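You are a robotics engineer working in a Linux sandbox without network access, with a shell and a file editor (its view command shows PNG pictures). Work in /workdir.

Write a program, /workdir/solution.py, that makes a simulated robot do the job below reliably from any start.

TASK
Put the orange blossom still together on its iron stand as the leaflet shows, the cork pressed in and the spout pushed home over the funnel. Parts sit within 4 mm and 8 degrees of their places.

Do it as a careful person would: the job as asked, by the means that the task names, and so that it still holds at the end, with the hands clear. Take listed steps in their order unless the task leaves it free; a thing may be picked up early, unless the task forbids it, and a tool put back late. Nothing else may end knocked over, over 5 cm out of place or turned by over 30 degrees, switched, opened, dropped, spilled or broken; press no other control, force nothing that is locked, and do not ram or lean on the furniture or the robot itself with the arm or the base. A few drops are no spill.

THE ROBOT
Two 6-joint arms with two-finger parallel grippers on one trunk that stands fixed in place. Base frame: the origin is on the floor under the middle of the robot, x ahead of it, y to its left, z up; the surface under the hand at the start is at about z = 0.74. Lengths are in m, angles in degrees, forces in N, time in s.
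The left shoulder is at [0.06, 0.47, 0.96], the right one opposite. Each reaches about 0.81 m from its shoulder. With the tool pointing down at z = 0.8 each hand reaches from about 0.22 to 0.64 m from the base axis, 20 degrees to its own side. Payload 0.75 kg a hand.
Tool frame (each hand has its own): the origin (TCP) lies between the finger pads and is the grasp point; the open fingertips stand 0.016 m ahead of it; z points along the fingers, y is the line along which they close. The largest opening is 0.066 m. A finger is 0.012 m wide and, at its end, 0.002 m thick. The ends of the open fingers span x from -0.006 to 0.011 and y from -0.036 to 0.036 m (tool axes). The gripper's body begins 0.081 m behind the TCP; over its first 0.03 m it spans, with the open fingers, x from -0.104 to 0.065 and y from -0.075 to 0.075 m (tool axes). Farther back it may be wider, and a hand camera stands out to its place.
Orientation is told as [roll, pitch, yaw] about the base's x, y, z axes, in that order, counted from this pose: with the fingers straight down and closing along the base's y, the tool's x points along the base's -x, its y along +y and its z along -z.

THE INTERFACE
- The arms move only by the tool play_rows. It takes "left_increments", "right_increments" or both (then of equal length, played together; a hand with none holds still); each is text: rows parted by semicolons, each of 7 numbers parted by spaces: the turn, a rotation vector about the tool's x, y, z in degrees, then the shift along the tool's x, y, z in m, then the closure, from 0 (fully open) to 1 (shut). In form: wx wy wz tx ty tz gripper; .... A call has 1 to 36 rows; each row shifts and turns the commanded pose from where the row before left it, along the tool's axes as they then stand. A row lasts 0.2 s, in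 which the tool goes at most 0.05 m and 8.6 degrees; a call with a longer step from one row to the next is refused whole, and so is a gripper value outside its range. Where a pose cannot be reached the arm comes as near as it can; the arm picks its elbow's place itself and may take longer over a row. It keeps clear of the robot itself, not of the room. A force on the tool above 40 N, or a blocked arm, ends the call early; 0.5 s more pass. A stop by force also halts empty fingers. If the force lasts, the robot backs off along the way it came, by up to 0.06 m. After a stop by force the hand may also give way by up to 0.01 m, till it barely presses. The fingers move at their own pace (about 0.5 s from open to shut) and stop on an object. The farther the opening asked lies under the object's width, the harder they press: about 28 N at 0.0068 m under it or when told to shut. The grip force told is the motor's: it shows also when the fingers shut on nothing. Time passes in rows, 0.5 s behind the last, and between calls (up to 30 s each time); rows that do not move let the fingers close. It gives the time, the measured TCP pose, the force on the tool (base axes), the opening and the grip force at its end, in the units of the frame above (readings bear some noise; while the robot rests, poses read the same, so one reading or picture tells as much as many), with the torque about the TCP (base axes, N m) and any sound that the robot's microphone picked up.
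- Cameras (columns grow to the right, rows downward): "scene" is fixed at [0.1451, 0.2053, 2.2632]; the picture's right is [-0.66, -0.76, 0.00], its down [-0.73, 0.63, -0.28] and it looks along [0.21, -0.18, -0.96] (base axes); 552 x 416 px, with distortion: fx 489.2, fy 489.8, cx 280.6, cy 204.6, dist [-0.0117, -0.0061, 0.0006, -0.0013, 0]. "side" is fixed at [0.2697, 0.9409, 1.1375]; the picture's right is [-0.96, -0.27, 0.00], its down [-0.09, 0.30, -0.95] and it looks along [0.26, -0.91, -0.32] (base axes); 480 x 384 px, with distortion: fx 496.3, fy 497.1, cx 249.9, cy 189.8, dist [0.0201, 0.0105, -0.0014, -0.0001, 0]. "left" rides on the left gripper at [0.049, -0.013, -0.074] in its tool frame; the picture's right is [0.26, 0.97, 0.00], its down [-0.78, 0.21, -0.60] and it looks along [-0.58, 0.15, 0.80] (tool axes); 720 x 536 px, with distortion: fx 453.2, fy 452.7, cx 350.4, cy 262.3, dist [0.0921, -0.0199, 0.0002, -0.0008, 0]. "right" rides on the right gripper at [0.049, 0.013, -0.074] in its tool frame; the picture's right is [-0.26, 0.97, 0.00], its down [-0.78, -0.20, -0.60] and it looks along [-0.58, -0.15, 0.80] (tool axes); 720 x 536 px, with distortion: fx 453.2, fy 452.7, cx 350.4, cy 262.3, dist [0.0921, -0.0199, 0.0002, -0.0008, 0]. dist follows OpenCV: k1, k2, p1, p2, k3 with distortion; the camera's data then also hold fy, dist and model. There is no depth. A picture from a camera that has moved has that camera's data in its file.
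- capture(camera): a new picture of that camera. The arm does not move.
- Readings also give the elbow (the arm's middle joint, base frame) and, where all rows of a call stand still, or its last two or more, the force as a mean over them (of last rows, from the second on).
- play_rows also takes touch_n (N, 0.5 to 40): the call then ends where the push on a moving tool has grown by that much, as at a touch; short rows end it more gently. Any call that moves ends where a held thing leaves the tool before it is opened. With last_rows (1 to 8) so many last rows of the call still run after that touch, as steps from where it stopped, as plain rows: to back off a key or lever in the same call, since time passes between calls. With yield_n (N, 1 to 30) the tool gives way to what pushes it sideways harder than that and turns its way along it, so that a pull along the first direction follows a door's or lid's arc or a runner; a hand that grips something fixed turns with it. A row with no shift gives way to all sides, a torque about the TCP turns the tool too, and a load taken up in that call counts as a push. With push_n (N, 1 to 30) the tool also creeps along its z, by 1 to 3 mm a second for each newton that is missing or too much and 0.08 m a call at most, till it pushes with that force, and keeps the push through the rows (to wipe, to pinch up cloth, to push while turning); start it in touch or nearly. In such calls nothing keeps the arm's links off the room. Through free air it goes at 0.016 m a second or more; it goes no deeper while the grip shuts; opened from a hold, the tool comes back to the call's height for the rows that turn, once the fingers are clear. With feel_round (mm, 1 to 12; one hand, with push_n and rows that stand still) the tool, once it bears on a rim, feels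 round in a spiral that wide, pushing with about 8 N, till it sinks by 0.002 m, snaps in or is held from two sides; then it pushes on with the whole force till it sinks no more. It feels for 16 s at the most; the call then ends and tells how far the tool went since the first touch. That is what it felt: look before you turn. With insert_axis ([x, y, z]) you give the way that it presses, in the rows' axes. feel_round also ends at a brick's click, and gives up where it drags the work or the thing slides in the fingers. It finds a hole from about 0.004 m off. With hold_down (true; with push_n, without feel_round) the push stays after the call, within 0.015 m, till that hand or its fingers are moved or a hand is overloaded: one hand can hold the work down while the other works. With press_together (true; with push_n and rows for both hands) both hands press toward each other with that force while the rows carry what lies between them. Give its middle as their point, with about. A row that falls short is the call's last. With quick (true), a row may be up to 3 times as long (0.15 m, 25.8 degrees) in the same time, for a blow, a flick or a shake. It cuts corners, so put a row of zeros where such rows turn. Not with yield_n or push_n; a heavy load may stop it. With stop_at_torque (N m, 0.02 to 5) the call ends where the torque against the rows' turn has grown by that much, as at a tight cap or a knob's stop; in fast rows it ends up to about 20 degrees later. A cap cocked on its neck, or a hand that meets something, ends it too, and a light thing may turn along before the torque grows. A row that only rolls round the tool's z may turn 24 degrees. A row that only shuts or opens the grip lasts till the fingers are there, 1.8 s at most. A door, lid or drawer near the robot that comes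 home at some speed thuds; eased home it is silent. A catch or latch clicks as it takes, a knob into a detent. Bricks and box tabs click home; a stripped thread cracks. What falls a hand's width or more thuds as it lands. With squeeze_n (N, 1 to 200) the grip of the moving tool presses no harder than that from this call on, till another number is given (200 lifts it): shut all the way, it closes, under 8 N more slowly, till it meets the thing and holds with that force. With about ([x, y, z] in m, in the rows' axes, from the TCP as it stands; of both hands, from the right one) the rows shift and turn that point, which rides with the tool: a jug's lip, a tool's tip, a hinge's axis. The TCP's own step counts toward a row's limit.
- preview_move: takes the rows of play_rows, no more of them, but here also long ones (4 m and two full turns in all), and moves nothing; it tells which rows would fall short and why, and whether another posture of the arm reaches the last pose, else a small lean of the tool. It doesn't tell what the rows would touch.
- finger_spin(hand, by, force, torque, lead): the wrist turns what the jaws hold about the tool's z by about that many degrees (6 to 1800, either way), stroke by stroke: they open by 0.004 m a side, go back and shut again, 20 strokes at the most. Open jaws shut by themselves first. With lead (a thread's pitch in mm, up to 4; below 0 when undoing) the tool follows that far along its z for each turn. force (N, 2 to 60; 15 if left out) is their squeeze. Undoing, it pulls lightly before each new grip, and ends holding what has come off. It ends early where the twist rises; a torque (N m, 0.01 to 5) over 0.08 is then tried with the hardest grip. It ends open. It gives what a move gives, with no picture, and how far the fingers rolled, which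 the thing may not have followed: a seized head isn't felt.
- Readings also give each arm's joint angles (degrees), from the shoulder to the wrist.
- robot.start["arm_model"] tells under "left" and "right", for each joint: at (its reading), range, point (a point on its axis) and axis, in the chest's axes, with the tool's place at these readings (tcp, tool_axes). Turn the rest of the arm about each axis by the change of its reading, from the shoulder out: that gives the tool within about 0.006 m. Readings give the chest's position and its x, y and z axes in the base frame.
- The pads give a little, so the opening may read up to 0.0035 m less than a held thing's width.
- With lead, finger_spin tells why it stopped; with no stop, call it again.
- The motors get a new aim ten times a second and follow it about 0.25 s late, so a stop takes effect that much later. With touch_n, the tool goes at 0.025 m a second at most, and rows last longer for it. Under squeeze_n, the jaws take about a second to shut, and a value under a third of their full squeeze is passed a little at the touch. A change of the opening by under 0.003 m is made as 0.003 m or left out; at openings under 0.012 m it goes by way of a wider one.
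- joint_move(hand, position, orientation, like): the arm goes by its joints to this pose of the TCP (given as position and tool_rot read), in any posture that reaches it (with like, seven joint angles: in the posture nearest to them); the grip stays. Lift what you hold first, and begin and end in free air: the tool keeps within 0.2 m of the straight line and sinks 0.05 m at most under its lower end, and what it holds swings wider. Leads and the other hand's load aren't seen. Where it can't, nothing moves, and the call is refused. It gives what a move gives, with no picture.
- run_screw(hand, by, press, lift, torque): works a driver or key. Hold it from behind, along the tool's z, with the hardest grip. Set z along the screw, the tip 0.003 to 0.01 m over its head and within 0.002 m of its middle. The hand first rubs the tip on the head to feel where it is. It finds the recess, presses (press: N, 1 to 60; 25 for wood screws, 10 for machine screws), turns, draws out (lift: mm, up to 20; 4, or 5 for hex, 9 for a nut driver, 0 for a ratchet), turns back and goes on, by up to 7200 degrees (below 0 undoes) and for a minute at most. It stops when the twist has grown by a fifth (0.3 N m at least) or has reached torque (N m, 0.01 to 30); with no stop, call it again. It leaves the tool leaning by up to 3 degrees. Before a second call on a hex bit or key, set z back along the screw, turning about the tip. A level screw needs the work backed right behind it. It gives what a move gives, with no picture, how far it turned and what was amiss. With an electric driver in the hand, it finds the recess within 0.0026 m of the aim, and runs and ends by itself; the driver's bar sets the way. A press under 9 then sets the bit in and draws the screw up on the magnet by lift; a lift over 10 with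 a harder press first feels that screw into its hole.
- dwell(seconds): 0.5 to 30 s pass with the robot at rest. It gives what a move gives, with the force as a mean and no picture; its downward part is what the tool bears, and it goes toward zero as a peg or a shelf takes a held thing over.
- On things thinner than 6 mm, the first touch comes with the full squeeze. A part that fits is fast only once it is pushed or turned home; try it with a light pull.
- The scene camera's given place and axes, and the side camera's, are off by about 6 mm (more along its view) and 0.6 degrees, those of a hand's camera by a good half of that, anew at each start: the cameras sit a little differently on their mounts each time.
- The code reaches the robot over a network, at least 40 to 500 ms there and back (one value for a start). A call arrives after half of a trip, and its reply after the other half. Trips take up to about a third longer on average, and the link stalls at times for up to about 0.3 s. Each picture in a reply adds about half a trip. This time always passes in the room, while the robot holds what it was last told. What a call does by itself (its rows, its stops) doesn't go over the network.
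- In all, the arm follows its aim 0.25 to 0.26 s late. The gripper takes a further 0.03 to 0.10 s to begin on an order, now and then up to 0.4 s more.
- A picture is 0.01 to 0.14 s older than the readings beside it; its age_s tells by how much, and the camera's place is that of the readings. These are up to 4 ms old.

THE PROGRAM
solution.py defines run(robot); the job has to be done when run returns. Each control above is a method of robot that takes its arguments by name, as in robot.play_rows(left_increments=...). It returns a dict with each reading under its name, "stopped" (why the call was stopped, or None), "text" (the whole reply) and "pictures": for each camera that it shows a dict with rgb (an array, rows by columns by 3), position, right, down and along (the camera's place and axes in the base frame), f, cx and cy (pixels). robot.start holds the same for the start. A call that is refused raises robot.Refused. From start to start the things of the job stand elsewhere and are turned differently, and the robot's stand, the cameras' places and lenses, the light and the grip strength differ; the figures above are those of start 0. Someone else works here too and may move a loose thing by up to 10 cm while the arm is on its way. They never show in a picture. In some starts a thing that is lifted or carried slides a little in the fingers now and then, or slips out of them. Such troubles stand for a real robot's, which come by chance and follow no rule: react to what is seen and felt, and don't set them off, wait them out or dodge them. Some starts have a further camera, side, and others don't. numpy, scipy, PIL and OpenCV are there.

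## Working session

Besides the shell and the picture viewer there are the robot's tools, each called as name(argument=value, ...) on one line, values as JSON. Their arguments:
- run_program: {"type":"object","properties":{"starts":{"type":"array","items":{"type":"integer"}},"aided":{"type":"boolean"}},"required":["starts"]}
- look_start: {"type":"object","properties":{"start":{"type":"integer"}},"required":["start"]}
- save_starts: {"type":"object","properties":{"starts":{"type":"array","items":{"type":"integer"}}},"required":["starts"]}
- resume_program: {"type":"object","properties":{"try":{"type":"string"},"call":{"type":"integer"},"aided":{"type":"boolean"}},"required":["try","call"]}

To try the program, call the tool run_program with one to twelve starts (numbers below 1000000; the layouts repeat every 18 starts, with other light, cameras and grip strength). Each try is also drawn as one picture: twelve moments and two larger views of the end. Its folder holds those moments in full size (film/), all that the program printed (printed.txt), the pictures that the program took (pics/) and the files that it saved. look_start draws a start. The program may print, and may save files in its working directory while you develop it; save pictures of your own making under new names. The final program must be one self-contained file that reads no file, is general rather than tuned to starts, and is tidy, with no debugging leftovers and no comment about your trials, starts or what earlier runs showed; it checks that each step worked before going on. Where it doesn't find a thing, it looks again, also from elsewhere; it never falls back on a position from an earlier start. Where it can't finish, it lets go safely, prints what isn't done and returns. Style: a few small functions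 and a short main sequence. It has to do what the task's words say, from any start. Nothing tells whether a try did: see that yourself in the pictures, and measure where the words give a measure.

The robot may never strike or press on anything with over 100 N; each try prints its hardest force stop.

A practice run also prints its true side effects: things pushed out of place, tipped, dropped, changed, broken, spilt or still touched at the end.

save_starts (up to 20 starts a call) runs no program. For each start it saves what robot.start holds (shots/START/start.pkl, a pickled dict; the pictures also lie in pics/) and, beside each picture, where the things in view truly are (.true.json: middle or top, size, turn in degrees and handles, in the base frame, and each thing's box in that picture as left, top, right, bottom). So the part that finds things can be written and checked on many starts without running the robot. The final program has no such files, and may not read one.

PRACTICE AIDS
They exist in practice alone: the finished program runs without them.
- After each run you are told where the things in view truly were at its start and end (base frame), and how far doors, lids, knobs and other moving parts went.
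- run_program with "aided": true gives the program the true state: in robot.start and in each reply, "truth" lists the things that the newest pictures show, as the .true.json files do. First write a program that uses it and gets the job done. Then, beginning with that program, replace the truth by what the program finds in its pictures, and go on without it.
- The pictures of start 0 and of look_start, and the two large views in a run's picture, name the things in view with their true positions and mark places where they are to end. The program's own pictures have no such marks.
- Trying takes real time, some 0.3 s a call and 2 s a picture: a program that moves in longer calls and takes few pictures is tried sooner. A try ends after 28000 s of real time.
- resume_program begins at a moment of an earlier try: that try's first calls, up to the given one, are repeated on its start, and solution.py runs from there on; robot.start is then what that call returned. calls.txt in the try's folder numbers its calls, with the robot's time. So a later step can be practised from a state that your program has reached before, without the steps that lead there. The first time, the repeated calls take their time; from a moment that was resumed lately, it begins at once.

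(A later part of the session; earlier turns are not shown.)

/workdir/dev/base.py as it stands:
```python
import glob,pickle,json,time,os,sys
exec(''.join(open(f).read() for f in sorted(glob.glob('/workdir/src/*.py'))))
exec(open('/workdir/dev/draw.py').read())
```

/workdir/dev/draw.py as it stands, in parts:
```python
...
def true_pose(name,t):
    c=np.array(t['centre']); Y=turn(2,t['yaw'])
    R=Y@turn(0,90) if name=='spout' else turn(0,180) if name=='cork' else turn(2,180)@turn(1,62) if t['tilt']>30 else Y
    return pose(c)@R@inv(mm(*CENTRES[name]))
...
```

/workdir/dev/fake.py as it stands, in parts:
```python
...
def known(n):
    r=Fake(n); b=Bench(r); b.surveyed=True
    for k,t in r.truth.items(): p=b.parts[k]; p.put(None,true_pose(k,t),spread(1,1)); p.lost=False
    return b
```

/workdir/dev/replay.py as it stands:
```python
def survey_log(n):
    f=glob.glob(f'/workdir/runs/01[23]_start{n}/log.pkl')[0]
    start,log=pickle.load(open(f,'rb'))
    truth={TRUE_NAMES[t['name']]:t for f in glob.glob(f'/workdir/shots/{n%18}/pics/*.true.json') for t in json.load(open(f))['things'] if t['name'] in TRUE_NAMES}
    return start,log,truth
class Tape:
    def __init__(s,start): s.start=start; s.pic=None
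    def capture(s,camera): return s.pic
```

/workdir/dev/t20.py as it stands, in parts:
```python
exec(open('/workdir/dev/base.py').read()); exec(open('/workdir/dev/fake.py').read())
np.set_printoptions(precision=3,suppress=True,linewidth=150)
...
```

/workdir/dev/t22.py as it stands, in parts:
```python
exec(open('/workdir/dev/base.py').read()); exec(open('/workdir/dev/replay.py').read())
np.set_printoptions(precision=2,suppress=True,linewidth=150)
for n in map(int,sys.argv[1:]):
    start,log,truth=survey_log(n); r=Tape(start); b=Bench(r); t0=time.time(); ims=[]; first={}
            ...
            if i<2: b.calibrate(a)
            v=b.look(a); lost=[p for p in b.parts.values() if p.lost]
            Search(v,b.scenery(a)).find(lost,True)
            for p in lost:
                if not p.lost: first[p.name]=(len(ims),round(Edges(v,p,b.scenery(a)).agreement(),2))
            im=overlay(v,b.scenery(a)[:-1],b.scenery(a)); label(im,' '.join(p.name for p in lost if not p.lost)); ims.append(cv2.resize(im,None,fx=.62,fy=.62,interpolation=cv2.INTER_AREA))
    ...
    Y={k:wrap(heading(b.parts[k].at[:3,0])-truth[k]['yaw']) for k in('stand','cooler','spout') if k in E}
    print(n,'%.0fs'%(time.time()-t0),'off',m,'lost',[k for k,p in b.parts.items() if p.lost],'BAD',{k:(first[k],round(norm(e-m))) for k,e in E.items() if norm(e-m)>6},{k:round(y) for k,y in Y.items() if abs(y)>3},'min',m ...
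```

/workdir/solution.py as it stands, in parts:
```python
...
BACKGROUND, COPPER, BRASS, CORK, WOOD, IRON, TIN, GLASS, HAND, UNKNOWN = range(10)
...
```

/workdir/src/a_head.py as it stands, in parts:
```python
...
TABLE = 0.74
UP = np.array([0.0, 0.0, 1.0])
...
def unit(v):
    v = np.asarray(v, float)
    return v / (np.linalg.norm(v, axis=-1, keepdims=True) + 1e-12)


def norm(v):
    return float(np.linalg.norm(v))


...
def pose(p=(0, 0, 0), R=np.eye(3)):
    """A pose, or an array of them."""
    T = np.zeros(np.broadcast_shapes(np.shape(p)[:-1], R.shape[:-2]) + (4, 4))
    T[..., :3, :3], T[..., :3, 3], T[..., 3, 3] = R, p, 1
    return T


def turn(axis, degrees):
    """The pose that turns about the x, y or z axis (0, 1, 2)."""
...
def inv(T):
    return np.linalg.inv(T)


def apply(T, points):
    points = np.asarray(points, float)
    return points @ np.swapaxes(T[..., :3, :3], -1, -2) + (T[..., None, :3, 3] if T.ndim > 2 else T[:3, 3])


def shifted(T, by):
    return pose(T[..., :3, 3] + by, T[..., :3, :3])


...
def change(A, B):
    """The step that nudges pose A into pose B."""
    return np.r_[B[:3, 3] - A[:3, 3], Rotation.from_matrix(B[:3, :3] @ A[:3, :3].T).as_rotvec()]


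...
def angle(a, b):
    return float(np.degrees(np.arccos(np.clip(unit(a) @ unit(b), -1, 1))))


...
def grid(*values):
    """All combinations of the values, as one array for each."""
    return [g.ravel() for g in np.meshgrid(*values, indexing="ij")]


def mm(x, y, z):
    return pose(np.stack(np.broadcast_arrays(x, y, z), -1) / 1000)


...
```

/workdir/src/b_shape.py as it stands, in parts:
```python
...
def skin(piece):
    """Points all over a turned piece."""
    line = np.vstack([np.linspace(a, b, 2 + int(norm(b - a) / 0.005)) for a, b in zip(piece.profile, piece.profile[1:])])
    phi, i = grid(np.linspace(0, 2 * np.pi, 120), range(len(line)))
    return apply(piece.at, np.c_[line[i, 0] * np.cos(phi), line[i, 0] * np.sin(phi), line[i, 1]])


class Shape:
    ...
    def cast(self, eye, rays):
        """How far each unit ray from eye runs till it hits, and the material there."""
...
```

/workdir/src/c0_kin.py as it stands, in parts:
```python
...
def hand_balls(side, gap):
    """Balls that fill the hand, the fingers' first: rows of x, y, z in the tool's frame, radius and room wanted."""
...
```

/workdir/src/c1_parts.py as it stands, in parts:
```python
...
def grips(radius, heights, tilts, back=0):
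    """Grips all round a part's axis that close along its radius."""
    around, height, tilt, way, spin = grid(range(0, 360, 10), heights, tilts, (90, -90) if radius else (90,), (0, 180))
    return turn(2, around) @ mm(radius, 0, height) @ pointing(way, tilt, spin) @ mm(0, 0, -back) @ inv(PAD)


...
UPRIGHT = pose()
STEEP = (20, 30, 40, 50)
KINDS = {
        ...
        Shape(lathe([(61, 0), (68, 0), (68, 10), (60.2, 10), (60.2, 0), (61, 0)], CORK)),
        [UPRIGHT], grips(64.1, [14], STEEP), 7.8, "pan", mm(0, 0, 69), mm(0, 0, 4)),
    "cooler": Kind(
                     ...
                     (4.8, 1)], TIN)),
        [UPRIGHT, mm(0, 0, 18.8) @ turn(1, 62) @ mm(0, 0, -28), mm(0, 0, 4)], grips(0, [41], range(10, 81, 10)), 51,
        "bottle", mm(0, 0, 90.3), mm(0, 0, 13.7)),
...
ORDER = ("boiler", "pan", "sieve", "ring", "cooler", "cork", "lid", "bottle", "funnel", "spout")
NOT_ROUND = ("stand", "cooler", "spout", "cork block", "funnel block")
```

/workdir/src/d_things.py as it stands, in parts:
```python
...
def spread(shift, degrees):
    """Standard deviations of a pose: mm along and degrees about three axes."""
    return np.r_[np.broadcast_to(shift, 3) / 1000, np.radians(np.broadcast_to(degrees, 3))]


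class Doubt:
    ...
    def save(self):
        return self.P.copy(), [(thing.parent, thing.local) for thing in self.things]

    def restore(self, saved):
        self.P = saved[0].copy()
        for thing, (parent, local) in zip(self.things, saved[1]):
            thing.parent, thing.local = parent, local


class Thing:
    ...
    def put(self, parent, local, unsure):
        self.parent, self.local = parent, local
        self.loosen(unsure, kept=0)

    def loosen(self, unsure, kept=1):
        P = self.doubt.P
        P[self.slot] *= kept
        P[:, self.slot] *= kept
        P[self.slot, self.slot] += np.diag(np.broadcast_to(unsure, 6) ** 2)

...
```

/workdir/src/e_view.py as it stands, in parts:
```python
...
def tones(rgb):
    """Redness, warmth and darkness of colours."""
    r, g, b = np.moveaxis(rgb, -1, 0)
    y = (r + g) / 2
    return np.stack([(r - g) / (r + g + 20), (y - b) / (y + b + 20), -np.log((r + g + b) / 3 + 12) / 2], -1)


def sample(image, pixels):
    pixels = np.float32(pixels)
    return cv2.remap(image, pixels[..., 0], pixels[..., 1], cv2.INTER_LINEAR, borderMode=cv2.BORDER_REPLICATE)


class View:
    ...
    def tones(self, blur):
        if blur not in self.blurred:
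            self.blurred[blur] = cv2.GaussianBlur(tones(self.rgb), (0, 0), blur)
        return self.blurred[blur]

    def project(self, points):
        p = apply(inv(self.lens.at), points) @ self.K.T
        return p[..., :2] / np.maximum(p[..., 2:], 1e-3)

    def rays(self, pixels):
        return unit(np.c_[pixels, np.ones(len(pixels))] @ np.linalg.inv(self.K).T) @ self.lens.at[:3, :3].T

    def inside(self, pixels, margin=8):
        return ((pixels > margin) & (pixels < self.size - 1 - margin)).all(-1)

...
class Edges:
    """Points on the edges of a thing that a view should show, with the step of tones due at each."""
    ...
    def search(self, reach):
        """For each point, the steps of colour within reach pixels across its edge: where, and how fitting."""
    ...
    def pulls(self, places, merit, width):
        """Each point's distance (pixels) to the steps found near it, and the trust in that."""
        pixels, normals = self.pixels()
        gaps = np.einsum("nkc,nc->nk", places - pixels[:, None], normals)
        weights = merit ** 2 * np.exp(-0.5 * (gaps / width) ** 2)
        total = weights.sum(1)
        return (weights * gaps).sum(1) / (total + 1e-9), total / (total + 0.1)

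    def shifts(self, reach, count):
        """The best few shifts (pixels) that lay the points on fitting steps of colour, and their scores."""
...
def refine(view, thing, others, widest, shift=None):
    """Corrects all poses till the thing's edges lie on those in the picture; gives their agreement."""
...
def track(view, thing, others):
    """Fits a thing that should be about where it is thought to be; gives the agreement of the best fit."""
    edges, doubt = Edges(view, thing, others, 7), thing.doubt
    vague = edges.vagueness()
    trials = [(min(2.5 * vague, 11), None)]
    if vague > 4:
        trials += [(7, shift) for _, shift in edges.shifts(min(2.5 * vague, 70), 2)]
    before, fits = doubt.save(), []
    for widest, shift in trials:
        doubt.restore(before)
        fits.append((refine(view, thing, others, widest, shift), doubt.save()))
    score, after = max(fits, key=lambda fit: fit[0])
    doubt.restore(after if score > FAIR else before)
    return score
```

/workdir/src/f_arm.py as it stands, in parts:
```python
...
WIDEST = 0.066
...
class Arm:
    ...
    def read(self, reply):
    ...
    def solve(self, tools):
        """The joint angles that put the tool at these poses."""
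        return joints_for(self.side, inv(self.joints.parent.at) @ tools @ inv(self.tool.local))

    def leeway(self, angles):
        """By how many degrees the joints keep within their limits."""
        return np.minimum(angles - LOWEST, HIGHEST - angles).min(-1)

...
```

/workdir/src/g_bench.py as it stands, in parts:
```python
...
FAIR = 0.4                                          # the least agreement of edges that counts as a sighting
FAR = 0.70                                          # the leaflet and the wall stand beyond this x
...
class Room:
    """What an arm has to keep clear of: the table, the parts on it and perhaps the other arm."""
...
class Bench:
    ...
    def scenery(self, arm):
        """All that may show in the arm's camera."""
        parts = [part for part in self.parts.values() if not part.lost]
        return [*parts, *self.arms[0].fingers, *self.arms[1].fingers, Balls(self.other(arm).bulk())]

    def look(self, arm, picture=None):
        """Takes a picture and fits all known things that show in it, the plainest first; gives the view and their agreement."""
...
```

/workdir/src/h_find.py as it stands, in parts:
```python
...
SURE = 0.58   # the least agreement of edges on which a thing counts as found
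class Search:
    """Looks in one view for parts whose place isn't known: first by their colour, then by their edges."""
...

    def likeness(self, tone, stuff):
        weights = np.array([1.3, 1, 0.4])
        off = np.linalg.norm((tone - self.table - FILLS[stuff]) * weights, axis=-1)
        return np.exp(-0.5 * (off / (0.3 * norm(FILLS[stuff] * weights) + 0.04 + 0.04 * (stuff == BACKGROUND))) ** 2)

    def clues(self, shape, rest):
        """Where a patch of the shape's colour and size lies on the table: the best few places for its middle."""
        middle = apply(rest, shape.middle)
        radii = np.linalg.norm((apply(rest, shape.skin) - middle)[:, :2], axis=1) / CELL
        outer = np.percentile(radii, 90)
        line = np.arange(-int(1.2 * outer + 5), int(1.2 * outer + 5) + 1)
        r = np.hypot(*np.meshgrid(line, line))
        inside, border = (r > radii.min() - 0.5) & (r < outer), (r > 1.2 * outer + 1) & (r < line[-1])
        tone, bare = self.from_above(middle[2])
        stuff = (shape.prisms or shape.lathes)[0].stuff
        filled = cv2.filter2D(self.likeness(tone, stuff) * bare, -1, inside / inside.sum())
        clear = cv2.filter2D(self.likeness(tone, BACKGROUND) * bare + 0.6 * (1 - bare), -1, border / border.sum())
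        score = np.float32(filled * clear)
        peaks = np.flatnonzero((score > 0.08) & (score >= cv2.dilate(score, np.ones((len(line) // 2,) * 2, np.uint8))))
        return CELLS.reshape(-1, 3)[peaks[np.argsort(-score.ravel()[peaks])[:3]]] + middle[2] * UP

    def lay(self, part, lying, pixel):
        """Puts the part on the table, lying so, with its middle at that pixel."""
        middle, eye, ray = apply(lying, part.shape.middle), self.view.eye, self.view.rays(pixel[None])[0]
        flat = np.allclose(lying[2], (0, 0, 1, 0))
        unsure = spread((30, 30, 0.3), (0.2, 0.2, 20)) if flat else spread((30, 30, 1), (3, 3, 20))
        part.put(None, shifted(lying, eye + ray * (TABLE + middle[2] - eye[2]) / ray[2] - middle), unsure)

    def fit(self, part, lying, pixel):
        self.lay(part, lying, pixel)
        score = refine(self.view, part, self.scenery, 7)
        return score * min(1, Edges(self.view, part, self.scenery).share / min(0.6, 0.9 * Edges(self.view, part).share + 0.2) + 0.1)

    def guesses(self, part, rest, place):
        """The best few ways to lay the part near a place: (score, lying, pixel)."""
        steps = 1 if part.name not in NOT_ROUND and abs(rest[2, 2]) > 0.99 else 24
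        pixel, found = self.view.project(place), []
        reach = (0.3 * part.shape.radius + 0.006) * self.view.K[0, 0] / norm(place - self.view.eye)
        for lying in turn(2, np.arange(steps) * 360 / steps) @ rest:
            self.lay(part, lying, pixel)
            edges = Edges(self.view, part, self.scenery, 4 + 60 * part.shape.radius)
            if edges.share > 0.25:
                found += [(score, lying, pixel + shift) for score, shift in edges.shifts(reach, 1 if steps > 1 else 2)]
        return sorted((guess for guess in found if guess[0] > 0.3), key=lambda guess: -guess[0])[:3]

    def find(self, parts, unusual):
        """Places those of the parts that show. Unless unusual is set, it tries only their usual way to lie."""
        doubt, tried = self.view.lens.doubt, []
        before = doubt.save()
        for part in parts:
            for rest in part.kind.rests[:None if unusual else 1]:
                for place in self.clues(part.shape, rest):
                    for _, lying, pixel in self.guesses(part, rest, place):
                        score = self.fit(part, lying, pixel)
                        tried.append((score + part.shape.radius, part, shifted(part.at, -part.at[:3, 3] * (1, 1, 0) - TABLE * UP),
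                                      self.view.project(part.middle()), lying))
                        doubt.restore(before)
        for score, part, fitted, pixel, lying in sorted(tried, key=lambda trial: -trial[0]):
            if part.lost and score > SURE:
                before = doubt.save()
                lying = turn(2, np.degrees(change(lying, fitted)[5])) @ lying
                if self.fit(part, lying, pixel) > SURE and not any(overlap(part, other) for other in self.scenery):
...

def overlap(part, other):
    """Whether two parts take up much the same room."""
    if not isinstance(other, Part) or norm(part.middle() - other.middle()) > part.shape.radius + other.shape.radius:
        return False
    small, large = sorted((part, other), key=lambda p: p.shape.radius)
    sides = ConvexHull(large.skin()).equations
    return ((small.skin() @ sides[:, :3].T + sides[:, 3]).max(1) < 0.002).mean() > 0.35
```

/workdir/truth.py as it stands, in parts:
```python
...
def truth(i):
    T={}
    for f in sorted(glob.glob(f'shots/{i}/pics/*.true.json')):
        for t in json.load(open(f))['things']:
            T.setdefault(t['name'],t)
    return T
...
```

View /workdir/v/a.png

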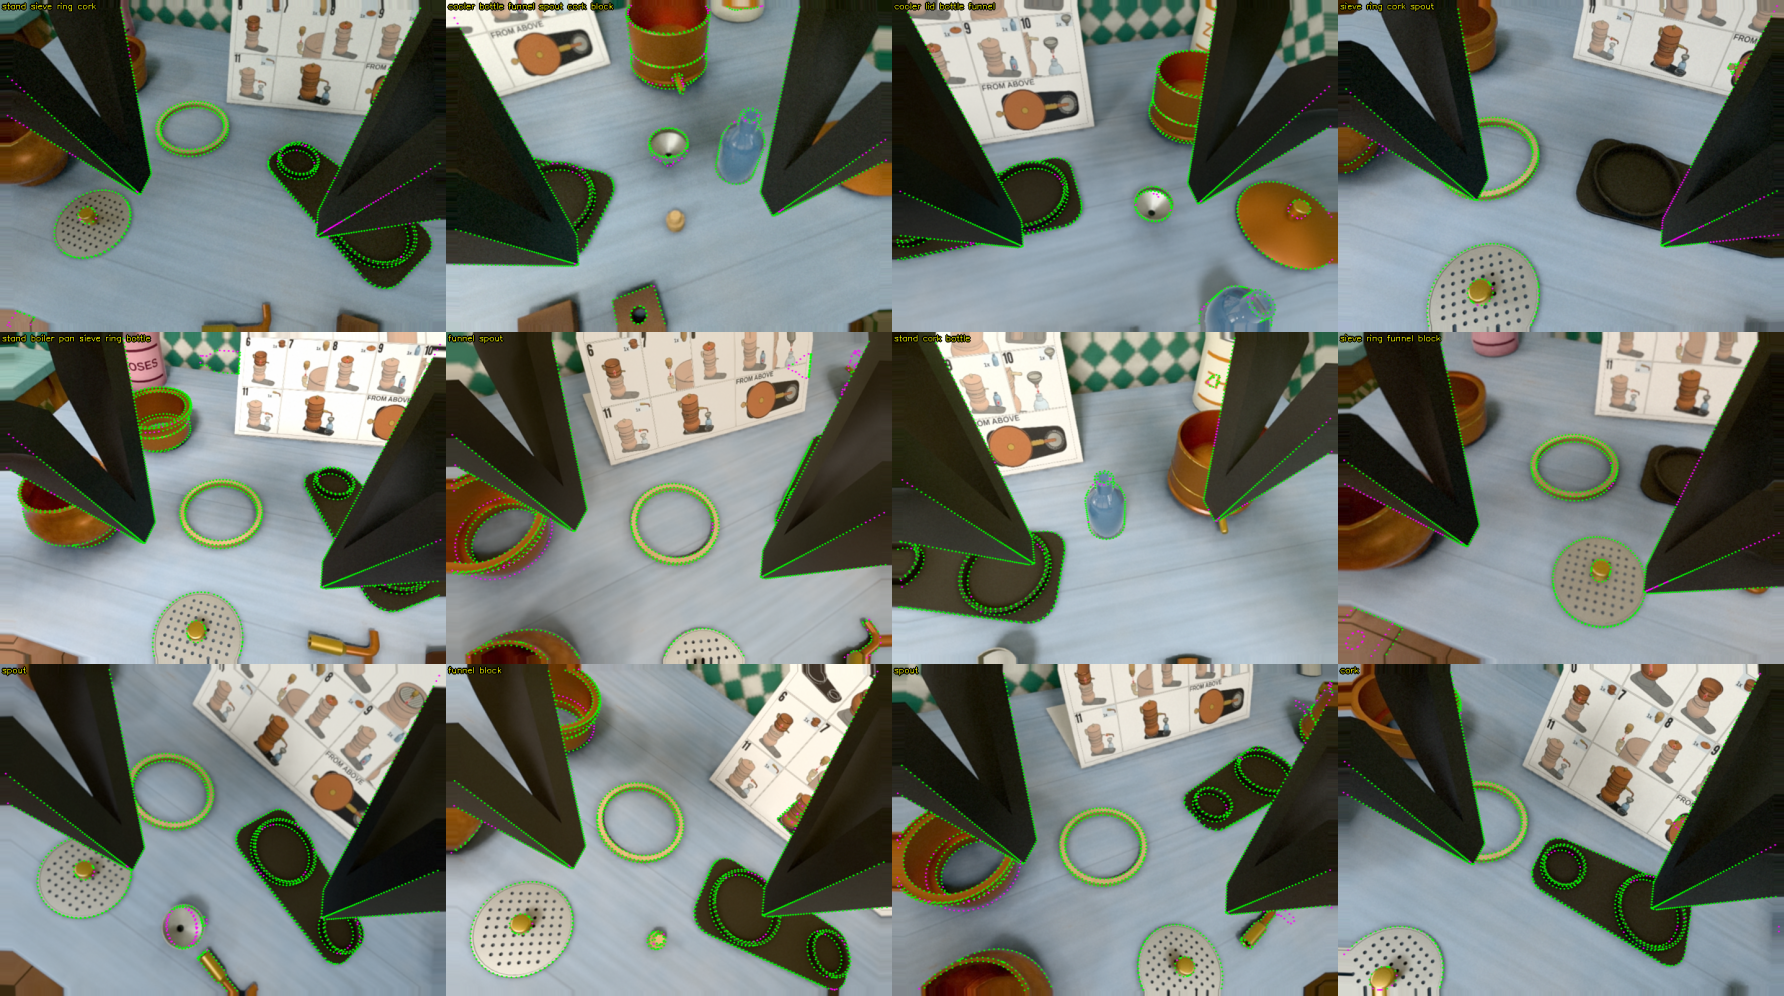

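```bash
cd /workdir && sed -i 's/ @ mm(0, 0, -28), mm(0, 0, 4)\], grips/ @ mm(0, 0, -28)], grips/' src/c1_parts.py && python3 - <<'E'
s=open('/workdir/src/h_find.py').read()
a=s.index('    def likeness'); b=s.index('    def clues')
s=s[:a]+'''    def likeness(self, tone, stuff):
        weights = np.array([1.3, 1, 0.4])
        off = np.linalg.norm((tone - self.table - FILLS[stuff]) * weights, axis=-1)
        width = 0.3 * np.linalg.norm(FILLS[stuff] * weights, axis=-1) + 0.04 + 0.04 * (stuff == BACKGROUND)
        return np.exp(-0.5 * (off / width) ** 2)

'''+s[b:]
a=s.index('    def lay'); b=s.index('def overlap')
s=s[:a]+'''    def lay(self, part, lying, pixel):
        """Puts the part on the table, lying so, with its middle at that pixel."""
        middle, eye, ray = apply(lying, part.shape.middle), self.view.eye, self.view.rays(pixel[None])[0]
        unsure = spread((30, 30, 0.3), (0.2, 0.2, 20)) if part.shape.radius > 0.058 else spread((30, 30, 1.5), (2, 2, 20))
        part.put(None, shifted(lying, eye + ray * (TABLE + middle[2] - eye[2]) / ray[2] - middle), unsure)

    def guesses(self, part, rest, place):
        """The best few ways to lay the part near a place: (score, lying, pixel)."""
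        steps = 1 if part.name not in OBLONG and abs(rest[2, 2]) > 0.99 else 24
        pixel, found = self.view.project(place), []
        reach = (0.3 * part.shape.radius + 0.006) * self.view.K[0, 0] / norm(place - self.view.eye)
        for lying in turn(2, np.arange(steps) * 360 / steps) @ rest:
            self.lay(part, lying, pixel)
            edges = Edges(self.view, part, self.scenery, 4 + 60 * part.shape.radius)
            if edges.share > 0.25:
                found += [(score, lying, pixel + shift) for score, shift in edges.shifts(reach, 1 if steps > 1 else 2)]
        return sorted((guess for guess in found if guess[0] > 0.3), key=lambda guess: -guess[0])[:3]

    def swivel(self, part):
        """Turns a round part about its axis to where its fittings show."""
        def support(local):
            part.local = local
            edges = Edges(self.view, part, self.scenery, 3)
            return edges.weights @ (edges.pulls(*edges.search(4), 1.8)[1] - 0.5)
        part.local = max(part.local @ turn(2, np.arange(0, 360, 5)), key=support)
        part.loosen(spread(0, (0, 0, 5)))
        return refine(self.view, part, self.scenery, 4.5)

    def covering(self, part):
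        """How much of the part shows, how well that has its colour, and how well its surroundings have the table's."""
        corners = self.view.project(part.skin())
        low, high = corners.min(0), corners.max(0)
        step = max((high - low).max() / 40, 1)
        pixels = np.stack(np.meshgrid(*(np.arange(a - 6 * step, b + 6 * step, step) for a, b in zip(low, high))), -1)
        far, stuff = (x.reshape(pixels.shape[:2]) for x in self.view.cast([part], pixels.reshape(-1, 2)))
        hidden = self.view.cast(self.scenery, pixels.reshape(-1, 2))[0].reshape(far.shape)
        shown = self.view.inside(pixels) & (np.isinf(hidden) | (far < hidden))
        within = np.isfinite(far)
        around = cv2.dilate(np.uint8(within), None, iterations=5) > cv2.dilate(np.uint8(within), None)
        alike = self.likeness(sample(self.view.tones(1), pixels), stuff)
        return (shown[within].mean(), *((alike * (zone & shown)).sum() / ((zone & shown).sum() + 1) for zone in (within, around)))

    def fit(self, part, lying, pixel):
        """Fits the part from this start; gives how sure it is that the part lies there."""
        self.lay(part, lying, pixel)
        score = refine(self.view, part, self.scenery, 7)
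        if score < FAIR:
            return 0
        shown, coloured, bare = self.covering(part)
        self.stats(part, score, shown, coloured, bare)
        enough = 0.55 if part.shape.radius > 0.058 else 0.85
        return score * min(1, shown / enough) ** 2 * min(1, coloured / 0.45) * min(1, bare / 0.6)

    def stats(self, *a): pass

    def find(self, parts):
        """Places those of the parts that show, the surest and largest first."""
        doubt, tried = self.view.lens.doubt, []
        before = doubt.save()
        for part in parts:
            for rare, rest in enumerate(part.kind.rests):
                for _, lying, pixel in (guess for place in self.clues(part.shape, rest) for guess in self.guesses(part, rest, place)):
                    score = self.fit(part, lying, pixel) - 0.08 * rare
                    lying = turn(2, np.degrees(change(lying, part.at)[5])) @ lying
                    tried.append((score, part, lying, self.view.project(part.middle())))
                    doubt.restore(before)
        for score, part, lying, pixel in sorted(tried, key=lambda trial: -trial[0] - trial[1].shape.radius):
            if part.lost and score > SURE:
                before = doubt.save()
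                part.lost = self.fit(part, lying, pixel) < SURE or any(overlap(part, other) for other in self.scenery)
                if part.lost:
                    doubt.restore(before)
                    continue
                if part.name == "cooler":
                    self.swivel(part)
                self.scenery.append(part)


'''+s[b:]
s=s.replace("< 0.002).mean() > 0.35","< 0.002).mean() > 0.45")
open('/workdir/src/h_find.py','w').write(s)
s=open('/workdir/src/c1_parts.py').read()
s=s.replace('NOT_ROUND = ("stand", "cooler", "spout", "cork block", "funnel block")','OBLONG = ("stand", "spout", "cork block", "funnel block")')
open('/workdir/src/c1_parts.py','w').write(s)
s=open('/workdir/dev/t22.py').read()
s=s.replace("v=b.look(a); lost=","""v=b.look(a)
            for p,(sc,sh) in v.scores.items():
                if isinstance(p,Part) and sc<0.45 and sh>0.6: p.lost=True
            lost=""").replace("find(lost,True)","find(lost)")
s=s.replace("for n in map","""ST=[]
def stats(self,part,*a): ST.append((part.name,norm((part.middle()-apply(true_pose(part.name,truth[part.name]),part.shape.middle)))<0.03,*a))
Search.stats=stats
for n in map""")+"pickle.dump(ST,open(f'v/st{sys.argv[1]}.pkl','wb'))\n"
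s=s.replace("norm(e-m)>6","norm(e-m)>10")
open('/workdir/dev/t22.py','w').write(s)
E
cat > dev/t23.py <<'E'
import pickle,numpy as np
np.set_printoptions(precision=2,suppress=True,linewidth=170)
S=pickle.load(open('v/st18.pkl','rb'))+pickle.load(open('v/st27.pkl','rb'))
for n in dict.fromkeys(s[0] for s in S):
    for ok in (True,False):
        a=np.array([s[2:] for s in S if s[0]==n and s[1]==ok and s[2]>0.6 and s[3]>0.5])
        if len(a): print(n,ok,len(a),*np.percentile(a,[5,50,95],axis=0).T)
E
export OMP_NUM_THREADS=1; python3 dev/t22.py 18 19 20 21 22 23 24 25 26 > v/o1.txt 2>&1 & python3 dev/t22.py 27 28 29 30 31 32 33 34 35 > v/o2.txt 2>&1; wait; cat v/o1.txt v/o2.txt; python3 dev/t23.py
```

```text
18 16s off [ 3.4  -4.2   0.26] lost [] BAD {} {} min (0.69, 'bottle')
19 19s off [-2.63 -2.37  0.21] lost ['boiler'] BAD {} {} min (0.7, 'pan')
20 23s off [ 6.48 -0.85  0.19] lost ['lid', 'cork block', 'funnel block'] BAD {} {} min (0.72, 'bottle')
21 22s off [ 2.76 -1.    0.45] lost ['boiler', 'bottle', 'cork block'] BAD {} {} min (0.69, 'funnel block')
22 19s off [2.   1.59 0.23] lost [] BAD {} {} min (0.71, 'bottle')
23 16s off [-2.42 -1.54  0.29] lost ['spout'] BAD {'funnel': ((6, 0.68), 556)} {} min (0.68, 'funnel')
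24 20s off [0.99 4.02 0.22] lost ['spout'] BAD {} {} min (0.69, 'bottle')
25 17s off [2.97 2.28 0.33] lost [] BAD {} {} min (0.68, 'bottle')
26 16s off [ 2.51 -0.2   0.2 ] lost [] BAD {} {} min (0.68, 'bottle')
Traceback (most recent call last):
  File "/workdir/dev/t22.py", line 14, in <module>
    v=b.look(a)
  File "<string>", line 978, in look
  File "<string>", line 733, in track
  File "<string>", line 693, in vagueness
IndexError: index -1 is out of bounds for axis 0 with size 0Traceback (most recent call last):
  File "/workdir/dev/t23.py", line 3, in <module>
    S=pickle.load(open('v/st18.pkl','rb'))+pickle.load(open('v/st27.pkl','rb'))
                                                       ~~~~^^^^^^^^^^^^^^^^^^^
FileNotFoundError: [Errno 2] No such file or directory: 'v/st27.pkl'
```

```bash
cd /workdir && wc -l src/*.py && python3 - <<'E'
s=open('/workdir/src/e_view.py').read()
s=s.replace('''    edges, doubt = Edges(view, thing, others, 7), thing.doubt
''','''    edges, doubt = Edges(view, thing, others, 7), thing.doubt
    if not edges.length:
        return 0.0
''')
open('/workdir/src/e_view.py','w').write(s)
E
export OMP_NUM_THREADS=1; python3 dev/t22.py 27 28 29 30 31  > v/o1.txt 2>&1 & python3 dev/t22.py 32 33 34 35 > v/o2.txt 2>&1; wait; cat v/o1.txt v/o2.txt; sed -i "s#^S=.*#S=sum((pickle.load(open(f'v/st{i}.pkl','rb')) for i in (18,27,32)),[])#" dev/t23.py; python3 dev/t23.py
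```

```text
  111 src/a_head.py
  153 src/b_shape.py
   69 src/c0_kin.py
   93 src/c1_parts.py
  128 src/d_things.py
  189 src/e_view.py
   93 src/f_arm.py
  170 src/g_bench.py
  134 src/h_find.py
 1140 total
27 14s off [3.49 1.36 0.17] lost [] BAD {} {} min (0.69, 'bottle')
28 13s off [2.79 0.86 0.29] lost [] BAD {} {} min (0.73, 'pan')
29 18s off [ 3.26 -5.74  0.1 ] lost [] BAD {'pan': ((0, 0.81), 10)} {} min (0.67, 'bottle')
30 24s off [ 8.68 -3.8   0.06] lost ['funnel', 'spout', 'cork block'] BAD {} {} min (0.72, 'funnel block')
31 17s off [3.22 5.33 0.13] lost ['sieve', 'spout'] BAD {} {} min (0.74, 'pan')
32 18s off [1.51 3.9  0.18] lost ['funnel block'] BAD {} {} min (0.69, 'bottle')
33 18s off [ 3.03 -0.02  0.23] lost ['cork', 'spout', 'cork block'] BAD {} {'cooler': -167} min (0.69, 'bottle')
34 23s off [ 1.98 -1.21  0.15] lost ['boiler', 'cork', 'cork block', 'funnel block'] BAD {} {} min (0.74, 'bottle')
35 21s off [ 7.07 -1.13  0.21] lost ['cork block'] BAD {} {'cooler': 164} min (0.66, 'bottle')
sieve True 34 [0.84 0.87 0.88] [0.71 1.   1.  ] [0.72 0.85 0.88] [0.84 0.91 0.93]
sieve False 1 [0.6 0.6 0.6] [1. 1. 1.] [0.19 0.19 0.19] [0.87 0.87 0.87]
ring True 36 [0.86 0.88 0.89] [0.62 1.   1.  ] [0.77 0.81 0.85] [0.89 0.93 0.96]
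cork True 74 [0.62 0.82 0.86] [0.88 1.   1.  ] [0.54 0.77 0.9 ] [0.6  0.87 0.94]
cork False 28 [0.63 0.66 0.7 ] [0.54 1.   1.  ] [0.27 0.48 0.7 ] [0.03 0.23 0.78]
lid True 33 [0.76 0.82 0.87] [0.55 0.89 1.  ] [0.8  0.83 0.89] [0.85 0.91 0.96]
lid False 15 [0.61 0.79 0.82] [0.58 1.   1.  ] [0.13 0.17 0.89] [0.35 0.93 0.95]
bottle True 34 [0.67 0.71 0.76] [0.65 1.   1.  ] [0.57 0.66 0.74] [0.73 0.84 0.94]
bottle False 7 [0.61 0.66 0.73] [0.96 1.   1.  ] [0.55 0.68 0.74] [0.81 0.87 0.93]
funnel True 59 [0.64 0.76 0.84] [0.95 1.   1.  ] [0.55 0.64 0.73] [0.64 0.83 0.96]
funnel False 23 [0.6  0.68 0.82] [1. 1. 1.] [0.49 0.6  0.74] [0.44 0.83 0.95]
spout True 63 [0.62 0.86 0.9 ] [0.55 0.99 1.  ] [0.6  0.75 0.77] [0.71 0.86 0.92]
spout False 4 [0.6  0.64 0.82] [0.51 0.72 0.99] [0.38 0.53 0.65] [0.08 0.13 0.14]
cork block True 57 [0.73 0.86 0.88] [0.67 0.98 1.  ] [0.71 0.79 0.88] [0.76 0.88 0.96]
cork block False 47 [0.61 0.79 0.87] [0.56 0.93 1.  ] [0.34 0.81 0.88] [0.14 0.78 0.92]
funnel block True 78 [0.69 0.79 0.89] [0.58 0.98 1.  ] [0.59 0.77 0.87] [0.7  0.83 0.94]
funnel block False 51 [0.61 0.77 0.88] [0.55 0.98 1.  ] [0.45 0.75 0.86] [0.16 0.87 0.96]
stand True 48 [0.78 0.83 0.84] [0.52 0.7  1.  ] [0.79 0.86 0.9 ] [0.8  0.92 0.96]
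stand False 1 [0.61 0.61 0.61] [0.54 0.54 0.54] [0.89 0.89 0.89] [0.82 0.82 0.82]
boiler True 30 [0.75 0.85 0.87] [0.64 0.76 1.  ] [0.6  0.65 0.7 ] [0.64 0.88 0.96]
boiler False 6 [0.61 0.63 0.64] [0.61 0.69 0.82] [0.7  0.72 0.73] [0.5  0.64 0.9 ]
pan True 39 [0.68 0.73 0.81] [0.64 0.79 1.  ] [0.73 0.8  0.87] [0.62 0.82 0.92]
cooler True 40 [0.64 0.73 0.83] [0.62 0.82 1.  ] [0.51 0.71 0.75] [0.49 0.74 0.9 ]
```

```bash
cd /workdir && sed -i 's/grips(64.1, \[14\]/grips(64.1, [14.5]/' src/c1_parts.py && cat > src/i_plan.py <<'E'


# ---------------------------------------------------------------- choosing grips

# One carry of a part: with which arm and grip, and to which pose on which support (None for the table).
Leg = namedtuple("Leg", "ease arm grip support local")
STANDOFF = mm(0, 0, -50)
TAKING, LEAVING = 0.028, 0.011   # how much wider than a part the fingers come and go
EASY, DOABLE = 0.75, 0.2


def ease_of(arm, tools, gap, room):
    """How comfortably the arm holds each of the poses: 1 with all room it wants, 0 or less if it can't."""
    angles = arm.solve(tools)
    ease = np.minimum(arm.leeway(angles) / 16 + 0.15, 1)
    able = ease > 0.1
    if able.any():
        places, radii, wanted = arm.balls(angles[able], gap)
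        ease[able] = np.minimum(ease[able], (room.around(places, radii) / wanted).min(1))
    return ease


class Planner:
    """Finds how a part gets to its seat: in one carry, or by way of a place on the table."""

    def __init__(self, bench, part):
        self.bench, self.part, self.grips = bench, part, part.kind.grips
        self.room = Room(bench, [part])
        self.turns = 1 if part.name in (*OBLONG, "cooler") else 36
        self.gaps = [min(part.kind.width / 1000 + more, WIDEST) for more in (TAKING, LEAVING)]
        own = cKDTree(part.shape.skin)
        self.clear = {}
        for arm in bench.arms:
            balls = hand_balls(arm.side, self.gaps[1])
            self.clear[arm] = ((own.query(apply(self.grips, balls[:, :3]))[0] - balls[:, 3]) / balls[:, 4]).min(1)
        self.taking = {arm: self.ease(arm, part.at, self.gaps[0], self.clear[arm] > DOABLE) for arm in bench.arms}

    def ease(self, arm, at, gap, usable, entry=mm(0, 0, 20)):
        """For each usable grip, the ease of coming to the part at this pose and of bringing it from its entry."""
        ease = np.where(usable, np.minimum(self.clear[arm], 1), -1.0)
        way = unit(entry[:3, 3]) * (norm(entry[:3, 3]) + 0.02)
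        for tools in (shifted(at, 0.0015 * UP) @ self.grips, at @ self.grips @ STANDOFF, shifted(at, way) @ self.grips):
            left = ease > 0.1
            ease[left] = np.minimum(ease[left], ease_of(arm, tools[left], gap, self.room))
        return ease

    def any_turn(self, ease):
        """Grips that differ only by a turn of a round part are as good as the best of them."""
        return np.tile(ease.reshape(self.turns, -1).max(0), self.turns)

    def leg(self, arm, taking, leaving, support, local):
        """The best carry by one arm, from the ease of each grip at both ends."""
        start = self.any_turn(taking)
        lean = 1 + ((support.at if support else UPRIGHT) @ local @ self.grips)[:, 2, 2]
        last = np.argmax(np.minimum(start, leaving) + 0.1 * (start + leaving) - 0.25 * lean)
        styles = len(taking) // self.turns
        first = last % styles + styles * np.argmax(taking[last % styles::styles])
        return Leg(min(start[last], leaving[last]), arm, self.grips[first], support, local @ self.grips[last] @ inv(self.grips[first]))

    def to_table(self, at):
        legs = [self.leg(arm, taking, self.ease(arm, at, self.gaps[1], self.any_turn(taking) > DOABLE), None, at)
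                for arm, taking in self.taking.items()]
        return max(legs, key=lambda leg: leg.ease)

    def places(self, keep_off=()):
        """Poses on free spots of the table, the nearest first."""
        part, reach = self.part, self.part.shape.radius
        spots = np.c_[*grid(np.arange(0.3, FAR - 0.04, 0.04), np.arange(-0.6, 0.6, 0.04))]
        taken = cKDTree(np.vstack([self.room.tree.data, *keep_off])[:, :2])
        free = taken.query(spots)[0] - reach
        inside = (spots @ self.bench.top[:, :2].T + self.bench.top[:, 2]).max(1) < -0.6 * reach
        cost = np.linalg.norm(spots - part.middle()[:2], axis=1) - 2 * np.minimum(free, 0.08)
        rests = part.kind.rests if part.name == "cork" else part.kind.rests[:1] if part.name != "spout" else []
        for i in [i for i in np.argsort(cost) if inside[i] and free[i] > 0.025]:
            for rest in rests:
                for yaw in range(0, 360, 30) if self.turns == 1 or abs(rest[2, 2]) < 0.99 else [0]:
                    yield pose((*spots[i], TABLE)) @ turn(2, yaw) @ rest

    def seating(self):
        """For each arm, the ease of each grip at the part's seat."""
        kind = self.part.kind
        at = self.bench.parts[kind.support].at @ kind.seat
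        entry = pose(at[:3, :3] @ kind.entry[:3, 3])
        return {arm: self.ease(arm, at, self.gaps[1], self.clear[arm] > DOABLE, entry) for arm in self.bench.arms}

    def plan(self):
        """The first carry of the easiest way to the seat."""
        support, seat, seating = self.bench.parts[self.part.kind.support], self.part.kind.seat, self.seating()
        best = max((self.leg(arm, self.taking[arm], seating[arm], support, seat) for arm in seating), key=lambda leg: leg.ease)
        limit = min(EASY, *(max(e.max() for e in ends.values()) for ends in (self.taking, seating))) - 0.3
        for at in itertools.islice(self.places(), 1500):
            if best.ease >= max(limit, DOABLE):
                break
            first = self.to_table(at)
            if first.ease - 0.3 > best.ease:
                second = max(self.leg(arm, self.ease(arm, at, self.gaps[0], self.any_turn(ease) > DOABLE), ease, support, seat).ease
                             for arm, ease in seating.items())
                if min(first.ease, second) - 0.3 > best.ease and min(first.ease, second) > DOABLE:
                    best = first._replace(ease=min(first.ease, second) - 0.3)
        return best
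E
python3 - <<'E'
s=open('/workdir/dev/fake.py').read()
s=s.replace("    return b\n","    b.top=ConvexHull(np.vstack([p.skin() for p in b.parts.values()])[:,:2]).equations\n    return b\n")
open('/workdir/dev/fake.py','w').write(s)
E
cat > dev/t24.py <<'E'
exec(open('/workdir/dev/base.py').read()); exec(open('/workdir/dev/fake.py').read())
for n in map(int,sys.argv[1:]):
    b=known(n); out=[]; t0=time.time()
    for name in ORDER:
        p=b.parts[name]; s=name[:4]
        for k in range(3):
            leg=Planner(b,p).plan(); T=(leg.support.at if leg.support else UPRIGHT)@leg.local@leg.grip
            s+=' %s%.2f/%d'%(leg.arm.name[0].upper(),leg.ease,round(angle(T[:3,2],-UP)))
            p.put(leg.support,leg.local,0)
            if leg.support: break
        out.append(s)
    print(n,'%.0fs'%(time.time()-t0),' | '.join(out),flush=True)
E
export OMP_NUM_THREADS=1; python3 dev/t24.py 9 17 13 15 11 7 10 5 6 > v/o1.txt 2>&1 & python3 dev/t24.py 0 1 2 3 4 8 12 14 16 > v/o2.txt 2>&1; wait; cat v/o1.txt v/o2.txt
```

```text
9 14s boil L0.93/20 | pan L1.00/20 | siev L1.00/20 | ring L1.00/20 | cool L-0.64/20 | cork L0.08/90 | lid L-0.64/30 | bott R1.00/30 | funn R1.00/30 | spou R0.01/90
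17 12s boil L0.93/20 | pan L1.00/20 | siev L1.00/20 | ring L1.00/20 | cool R0.29/40 | cork R0.10/90 | lid R1.00/50 | bott R1.00/10 | funn R0.83/40 | spou R1.00/90
13 13s boil L0.92/20 | pan L1.00/20 | siev L0.64/25 | ring L1.00/20 | cool R0.26/40 | cork R0.06/90 | lid R0.75/50 | bott L0.64/70 | funn L0.99/20 | spou R0.16/90
15 12s boil L-0.64/20 | pan L-0.64/20 | siev R0.51/30 | ring L0.48/20 R0.78/50 | cool R0.90/20 | cork R0.08/90 | lid R1.00/30 | bott R0.65/60 | funn R0.75/60 | spou L0.09/90
11 17s boil L-0.00/40 | pan L0.33/50 | siev L-0.64/0 | ring L0.87/50 | cool R-0.03/40 | cork L0.10/90 | lid R0.17/50 | bott R0.56/60 | funn L1.00/20 | spou L0.67/90
7 20s boil L0.91/20 | pan L1.00/20 | siev L0.50/30 | ring L1.00/30 | cool R0.28/30 | cork R0.08/90 | lid R1.00/40 | bott R0.38/60 L1.00/30 | funn R0.42/50 L1.00/30 | spou L1.00/90
10 17s boil L0.93/20 | pan L1.00/20 | siev L1.00/20 | ring L1.00/20 | cool R0.84/20 | cork L0.10/105 | lid R1.00/30 | bott R0.16/60 | funn R0.35/60 | spou R0.01/61
5 12s boil L0.93/20 | pan L1.00/20 | siev L0.84/25 | ring L1.00/20 | cool R0.90/20 | cork R0.34/135 | lid R1.00/40 | bott R0.99/10 | funn R1.00/20 | spou L1.00/90
6 31s boil L0.61/40 | pan L0.75/40 | siev L-0.22/35 | ring L0.92/50 | cool L-0.64/40 | cork R0.09/90 | lid R1.00/40 | bott R0.19/50 L0.55/70 | funn R0.32/40 L0.62/50 | spou L-0.64/61
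0 18s boil L-0.64/20 | pan L0.09/50 | siev L-0.64/0 | ring L0.08/50 | cool R0.07/40 | cork R0.30/135 | lid R0.25/50 | bott R1.00/10 | funn R1.00/30 | spou L0.02/90
1 17s boil L0.09/40 | pan L0.33/50 | siev L-0.64/0 | ring L0.87/50 | cool L-0.64/20 | cork R0.09/90 | lid R-0.53/50 | bott R0.99/20 | funn R1.00/30 | spou L-0.64/61
2 16s boil L-0.64/20 | pan L-0.64/20 | siev R0.51/30 | ring L0.48/40 R0.78/50 | cool R0.87/20 | cork R0.09/90 | lid R1.00/20 | bott R0.97/70 | funn R0.98/50 | spou R1.00/90
3 13s boil L-0.64/20 | pan L-0.64/20 | siev R-0.05/35 | ring L0.48/30 R0.78/50 | cool L-0.64/20 | cork R0.07/90 | lid R0.39/50 | bott R1.00/20 | funn R1.00/20 | spou R0.08/90
4 30s boil L-0.32/40 | pan L0.33/50 | siev R0.51/30 | ring L0.84/50 | cool R0.00/30 R0.30/30 | cork R0.10/90 | lid R1.00/30 | bott R0.08/50 | funn R-0.01/60 | spou L0.41/90
8 15s boil L-0.64/20 | pan L-0.64/20 | siev L-0.64/0 | ring L-0.64/20 | cool R0.45/30 | cork R0.10/90 | lid R1.00/50 | bott R0.29/60 L1.00/50 | funn L1.00/40 | spou R0.28/90
12 15s boil L-0.64/20 | pan L0.31/50 | siev L0.53/0 R0.83/25 | ring L0.48/20 R0.78/50 | cool R0.61/30 | cork L0.10/90 | lid R1.00/40 | bott R1.00/10 | funn R1.00/10 | spou R0.78/90
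14 16s boil L-0.64/20 | pan L0.33/50 | siev L-0.64/0 | ring L0.41/50 | cool L-0.64/20 | cork R0.05/90 | lid R1.00/50 | bott R1.00/30 | funn R1.00/30 | spou R0.47/90
16 11s boil L0.71/30 | pan L0.86/30 | siev R0.51/30 | ring L1.00/30 | cool R0.88/20 | cork R0.09/90 | lid R1.00/20 | bott R0.96/70 | funn R0.97/60 | spou R-0.01/90
```

```bash
cd /workdir && sed -i 's/^STEEP = (20, 30, 40, 50)/STEEP = (20, 30, 40, 50, 60)/' src/c1_parts.py && cat > dev/t25.py <<'E'
exec(open('/workdir/dev/base.py').read()); exec(open('/workdir/dev/fake.py').read())
np.set_printoptions(precision=2,suppress=True,linewidth=170)
b=known(17); p=b.parts['cork']; P=Planner(b,p); a=b.arms[1]
f=lambda e:e.reshape(36,2,9,2).max(0).transpose(0,2,1).reshape(4,9)
print('clear\n',f(P.clear[a])); print('taking\n',f(P.taking[a]))
at=pose((0.45,-0.3,TABLE))@p.kind.rests[1]
print('lying\n',f(np.max([P.ease(a,pose(at[:3,3])@turn(2,y)@pose(R=at[:3,:3]),0.033,P.clear[a]>0) for y in range(0,360,30)],0)))
for n in ORDER[:5]: q=b.parts[n]; q.put(b.parts[q.kind.support],q.kind.seat,0)
P=Planner(b,p); print('seat\n',f(P.seating()[a]))
for n in ('cooler','boiler','pan','ring','sieve','funnel'):
    P=Planner(b,b.parts[n]); print(n,P.clear[a].reshape(36,-1).max(0))
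E
python3 dev/t25.py
```

```text
clear
 [[1.45 1.36 1.35 1.45 1.56 1.56 1.52 1.52 1.56]
 [1.45 1.35 1.35 1.45 1.56 1.57 1.53 1.53 1.57]
 [1.62 1.59 1.59 1.58 1.58 1.44 1.34 1.34 1.44]
 [1.61 1.59 1.59 1.57 1.57 1.44 1.34 1.34 1.44]]
taking
 [[-1.7  -1.3  -0.79 -0.2   0.08  0.07 -0.05 -0.02  1.  ]
 [-1.66 -1.25 -0.73 -0.16  0.07  0.1   0.07  0.74  0.88]
 [-1.74 -1.34 -0.83 -0.23  0.04  0.08 -0.03 -0.01  0.16]
 [-1.7  -1.29 -0.77 -0.2   0.1   0.06  0.04  0.04 -0.01]]
lying
 [[0.09 0.1  1.   1.   1.   0.79 0.75 1.   0.09]
 [0.09 1.   1.   1.   1.   0.97 0.99 0.08 0.09]
 [0.09 0.08 1.   1.   1.   0.72 0.74 1.   0.09]
 [0.09 1.   1.   1.   1.   0.94 0.99 0.09 0.09]]
seat
 [[-0.64 -0.64  0.06 -0.11  0.04 -0.   -0.02 -1.09 -1.25]
 [-0.64 -0.64  0.09 -0.09  0.02 -0.08 -0.12 -1.11 -1.27]
 [-0.64 -0.64  0.13 -0.11  0.05  0.02  0.01 -1.08 -1.24]
 [-0.64 -0.64  0.12 -0.09  0.03 -0.05 -0.09 -1.09 -1.25]]
cooler [ 0.9   0.84  0.87  0.83  0.75  0.47  0.74  0.49  0.32  0.13  0.31  0.16  0.17 -0.03  0.16  0.01  0.05 -0.04 -0.01 -0.04]
boiler [ 0.93  0.82  0.91  0.82  0.73  0.66  0.75  0.68  0.59  0.31  0.61  0.28  0.08  0.08  0.1   0.09  0.03 -0.    0.03  0.01]
pan [ 1.14  1.05  1.16  1.04  0.88  0.8   0.87  0.8   0.77  0.56  0.76  0.57  0.36  0.06  0.35  0.05  0.03 -0.09  0.05 -0.11]
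ring [1.53 1.51 1.52 1.51 1.37 1.35 1.35 1.34 1.26 1.21 1.24 1.22 1.04 0.85 1.03 0.85 0.62 0.25 0.63 0.23]
sieve [1.71 1.71 1.68 1.66 1.67 1.66 1.68 1.67 1.68 1.66 1.67 1.65]
funnel [1.5  1.49 1.48 1.47 1.47 1.46 1.49 1.48 1.51 1.51 1.47 1.47 1.45 1.45 1.46 1.46]
```

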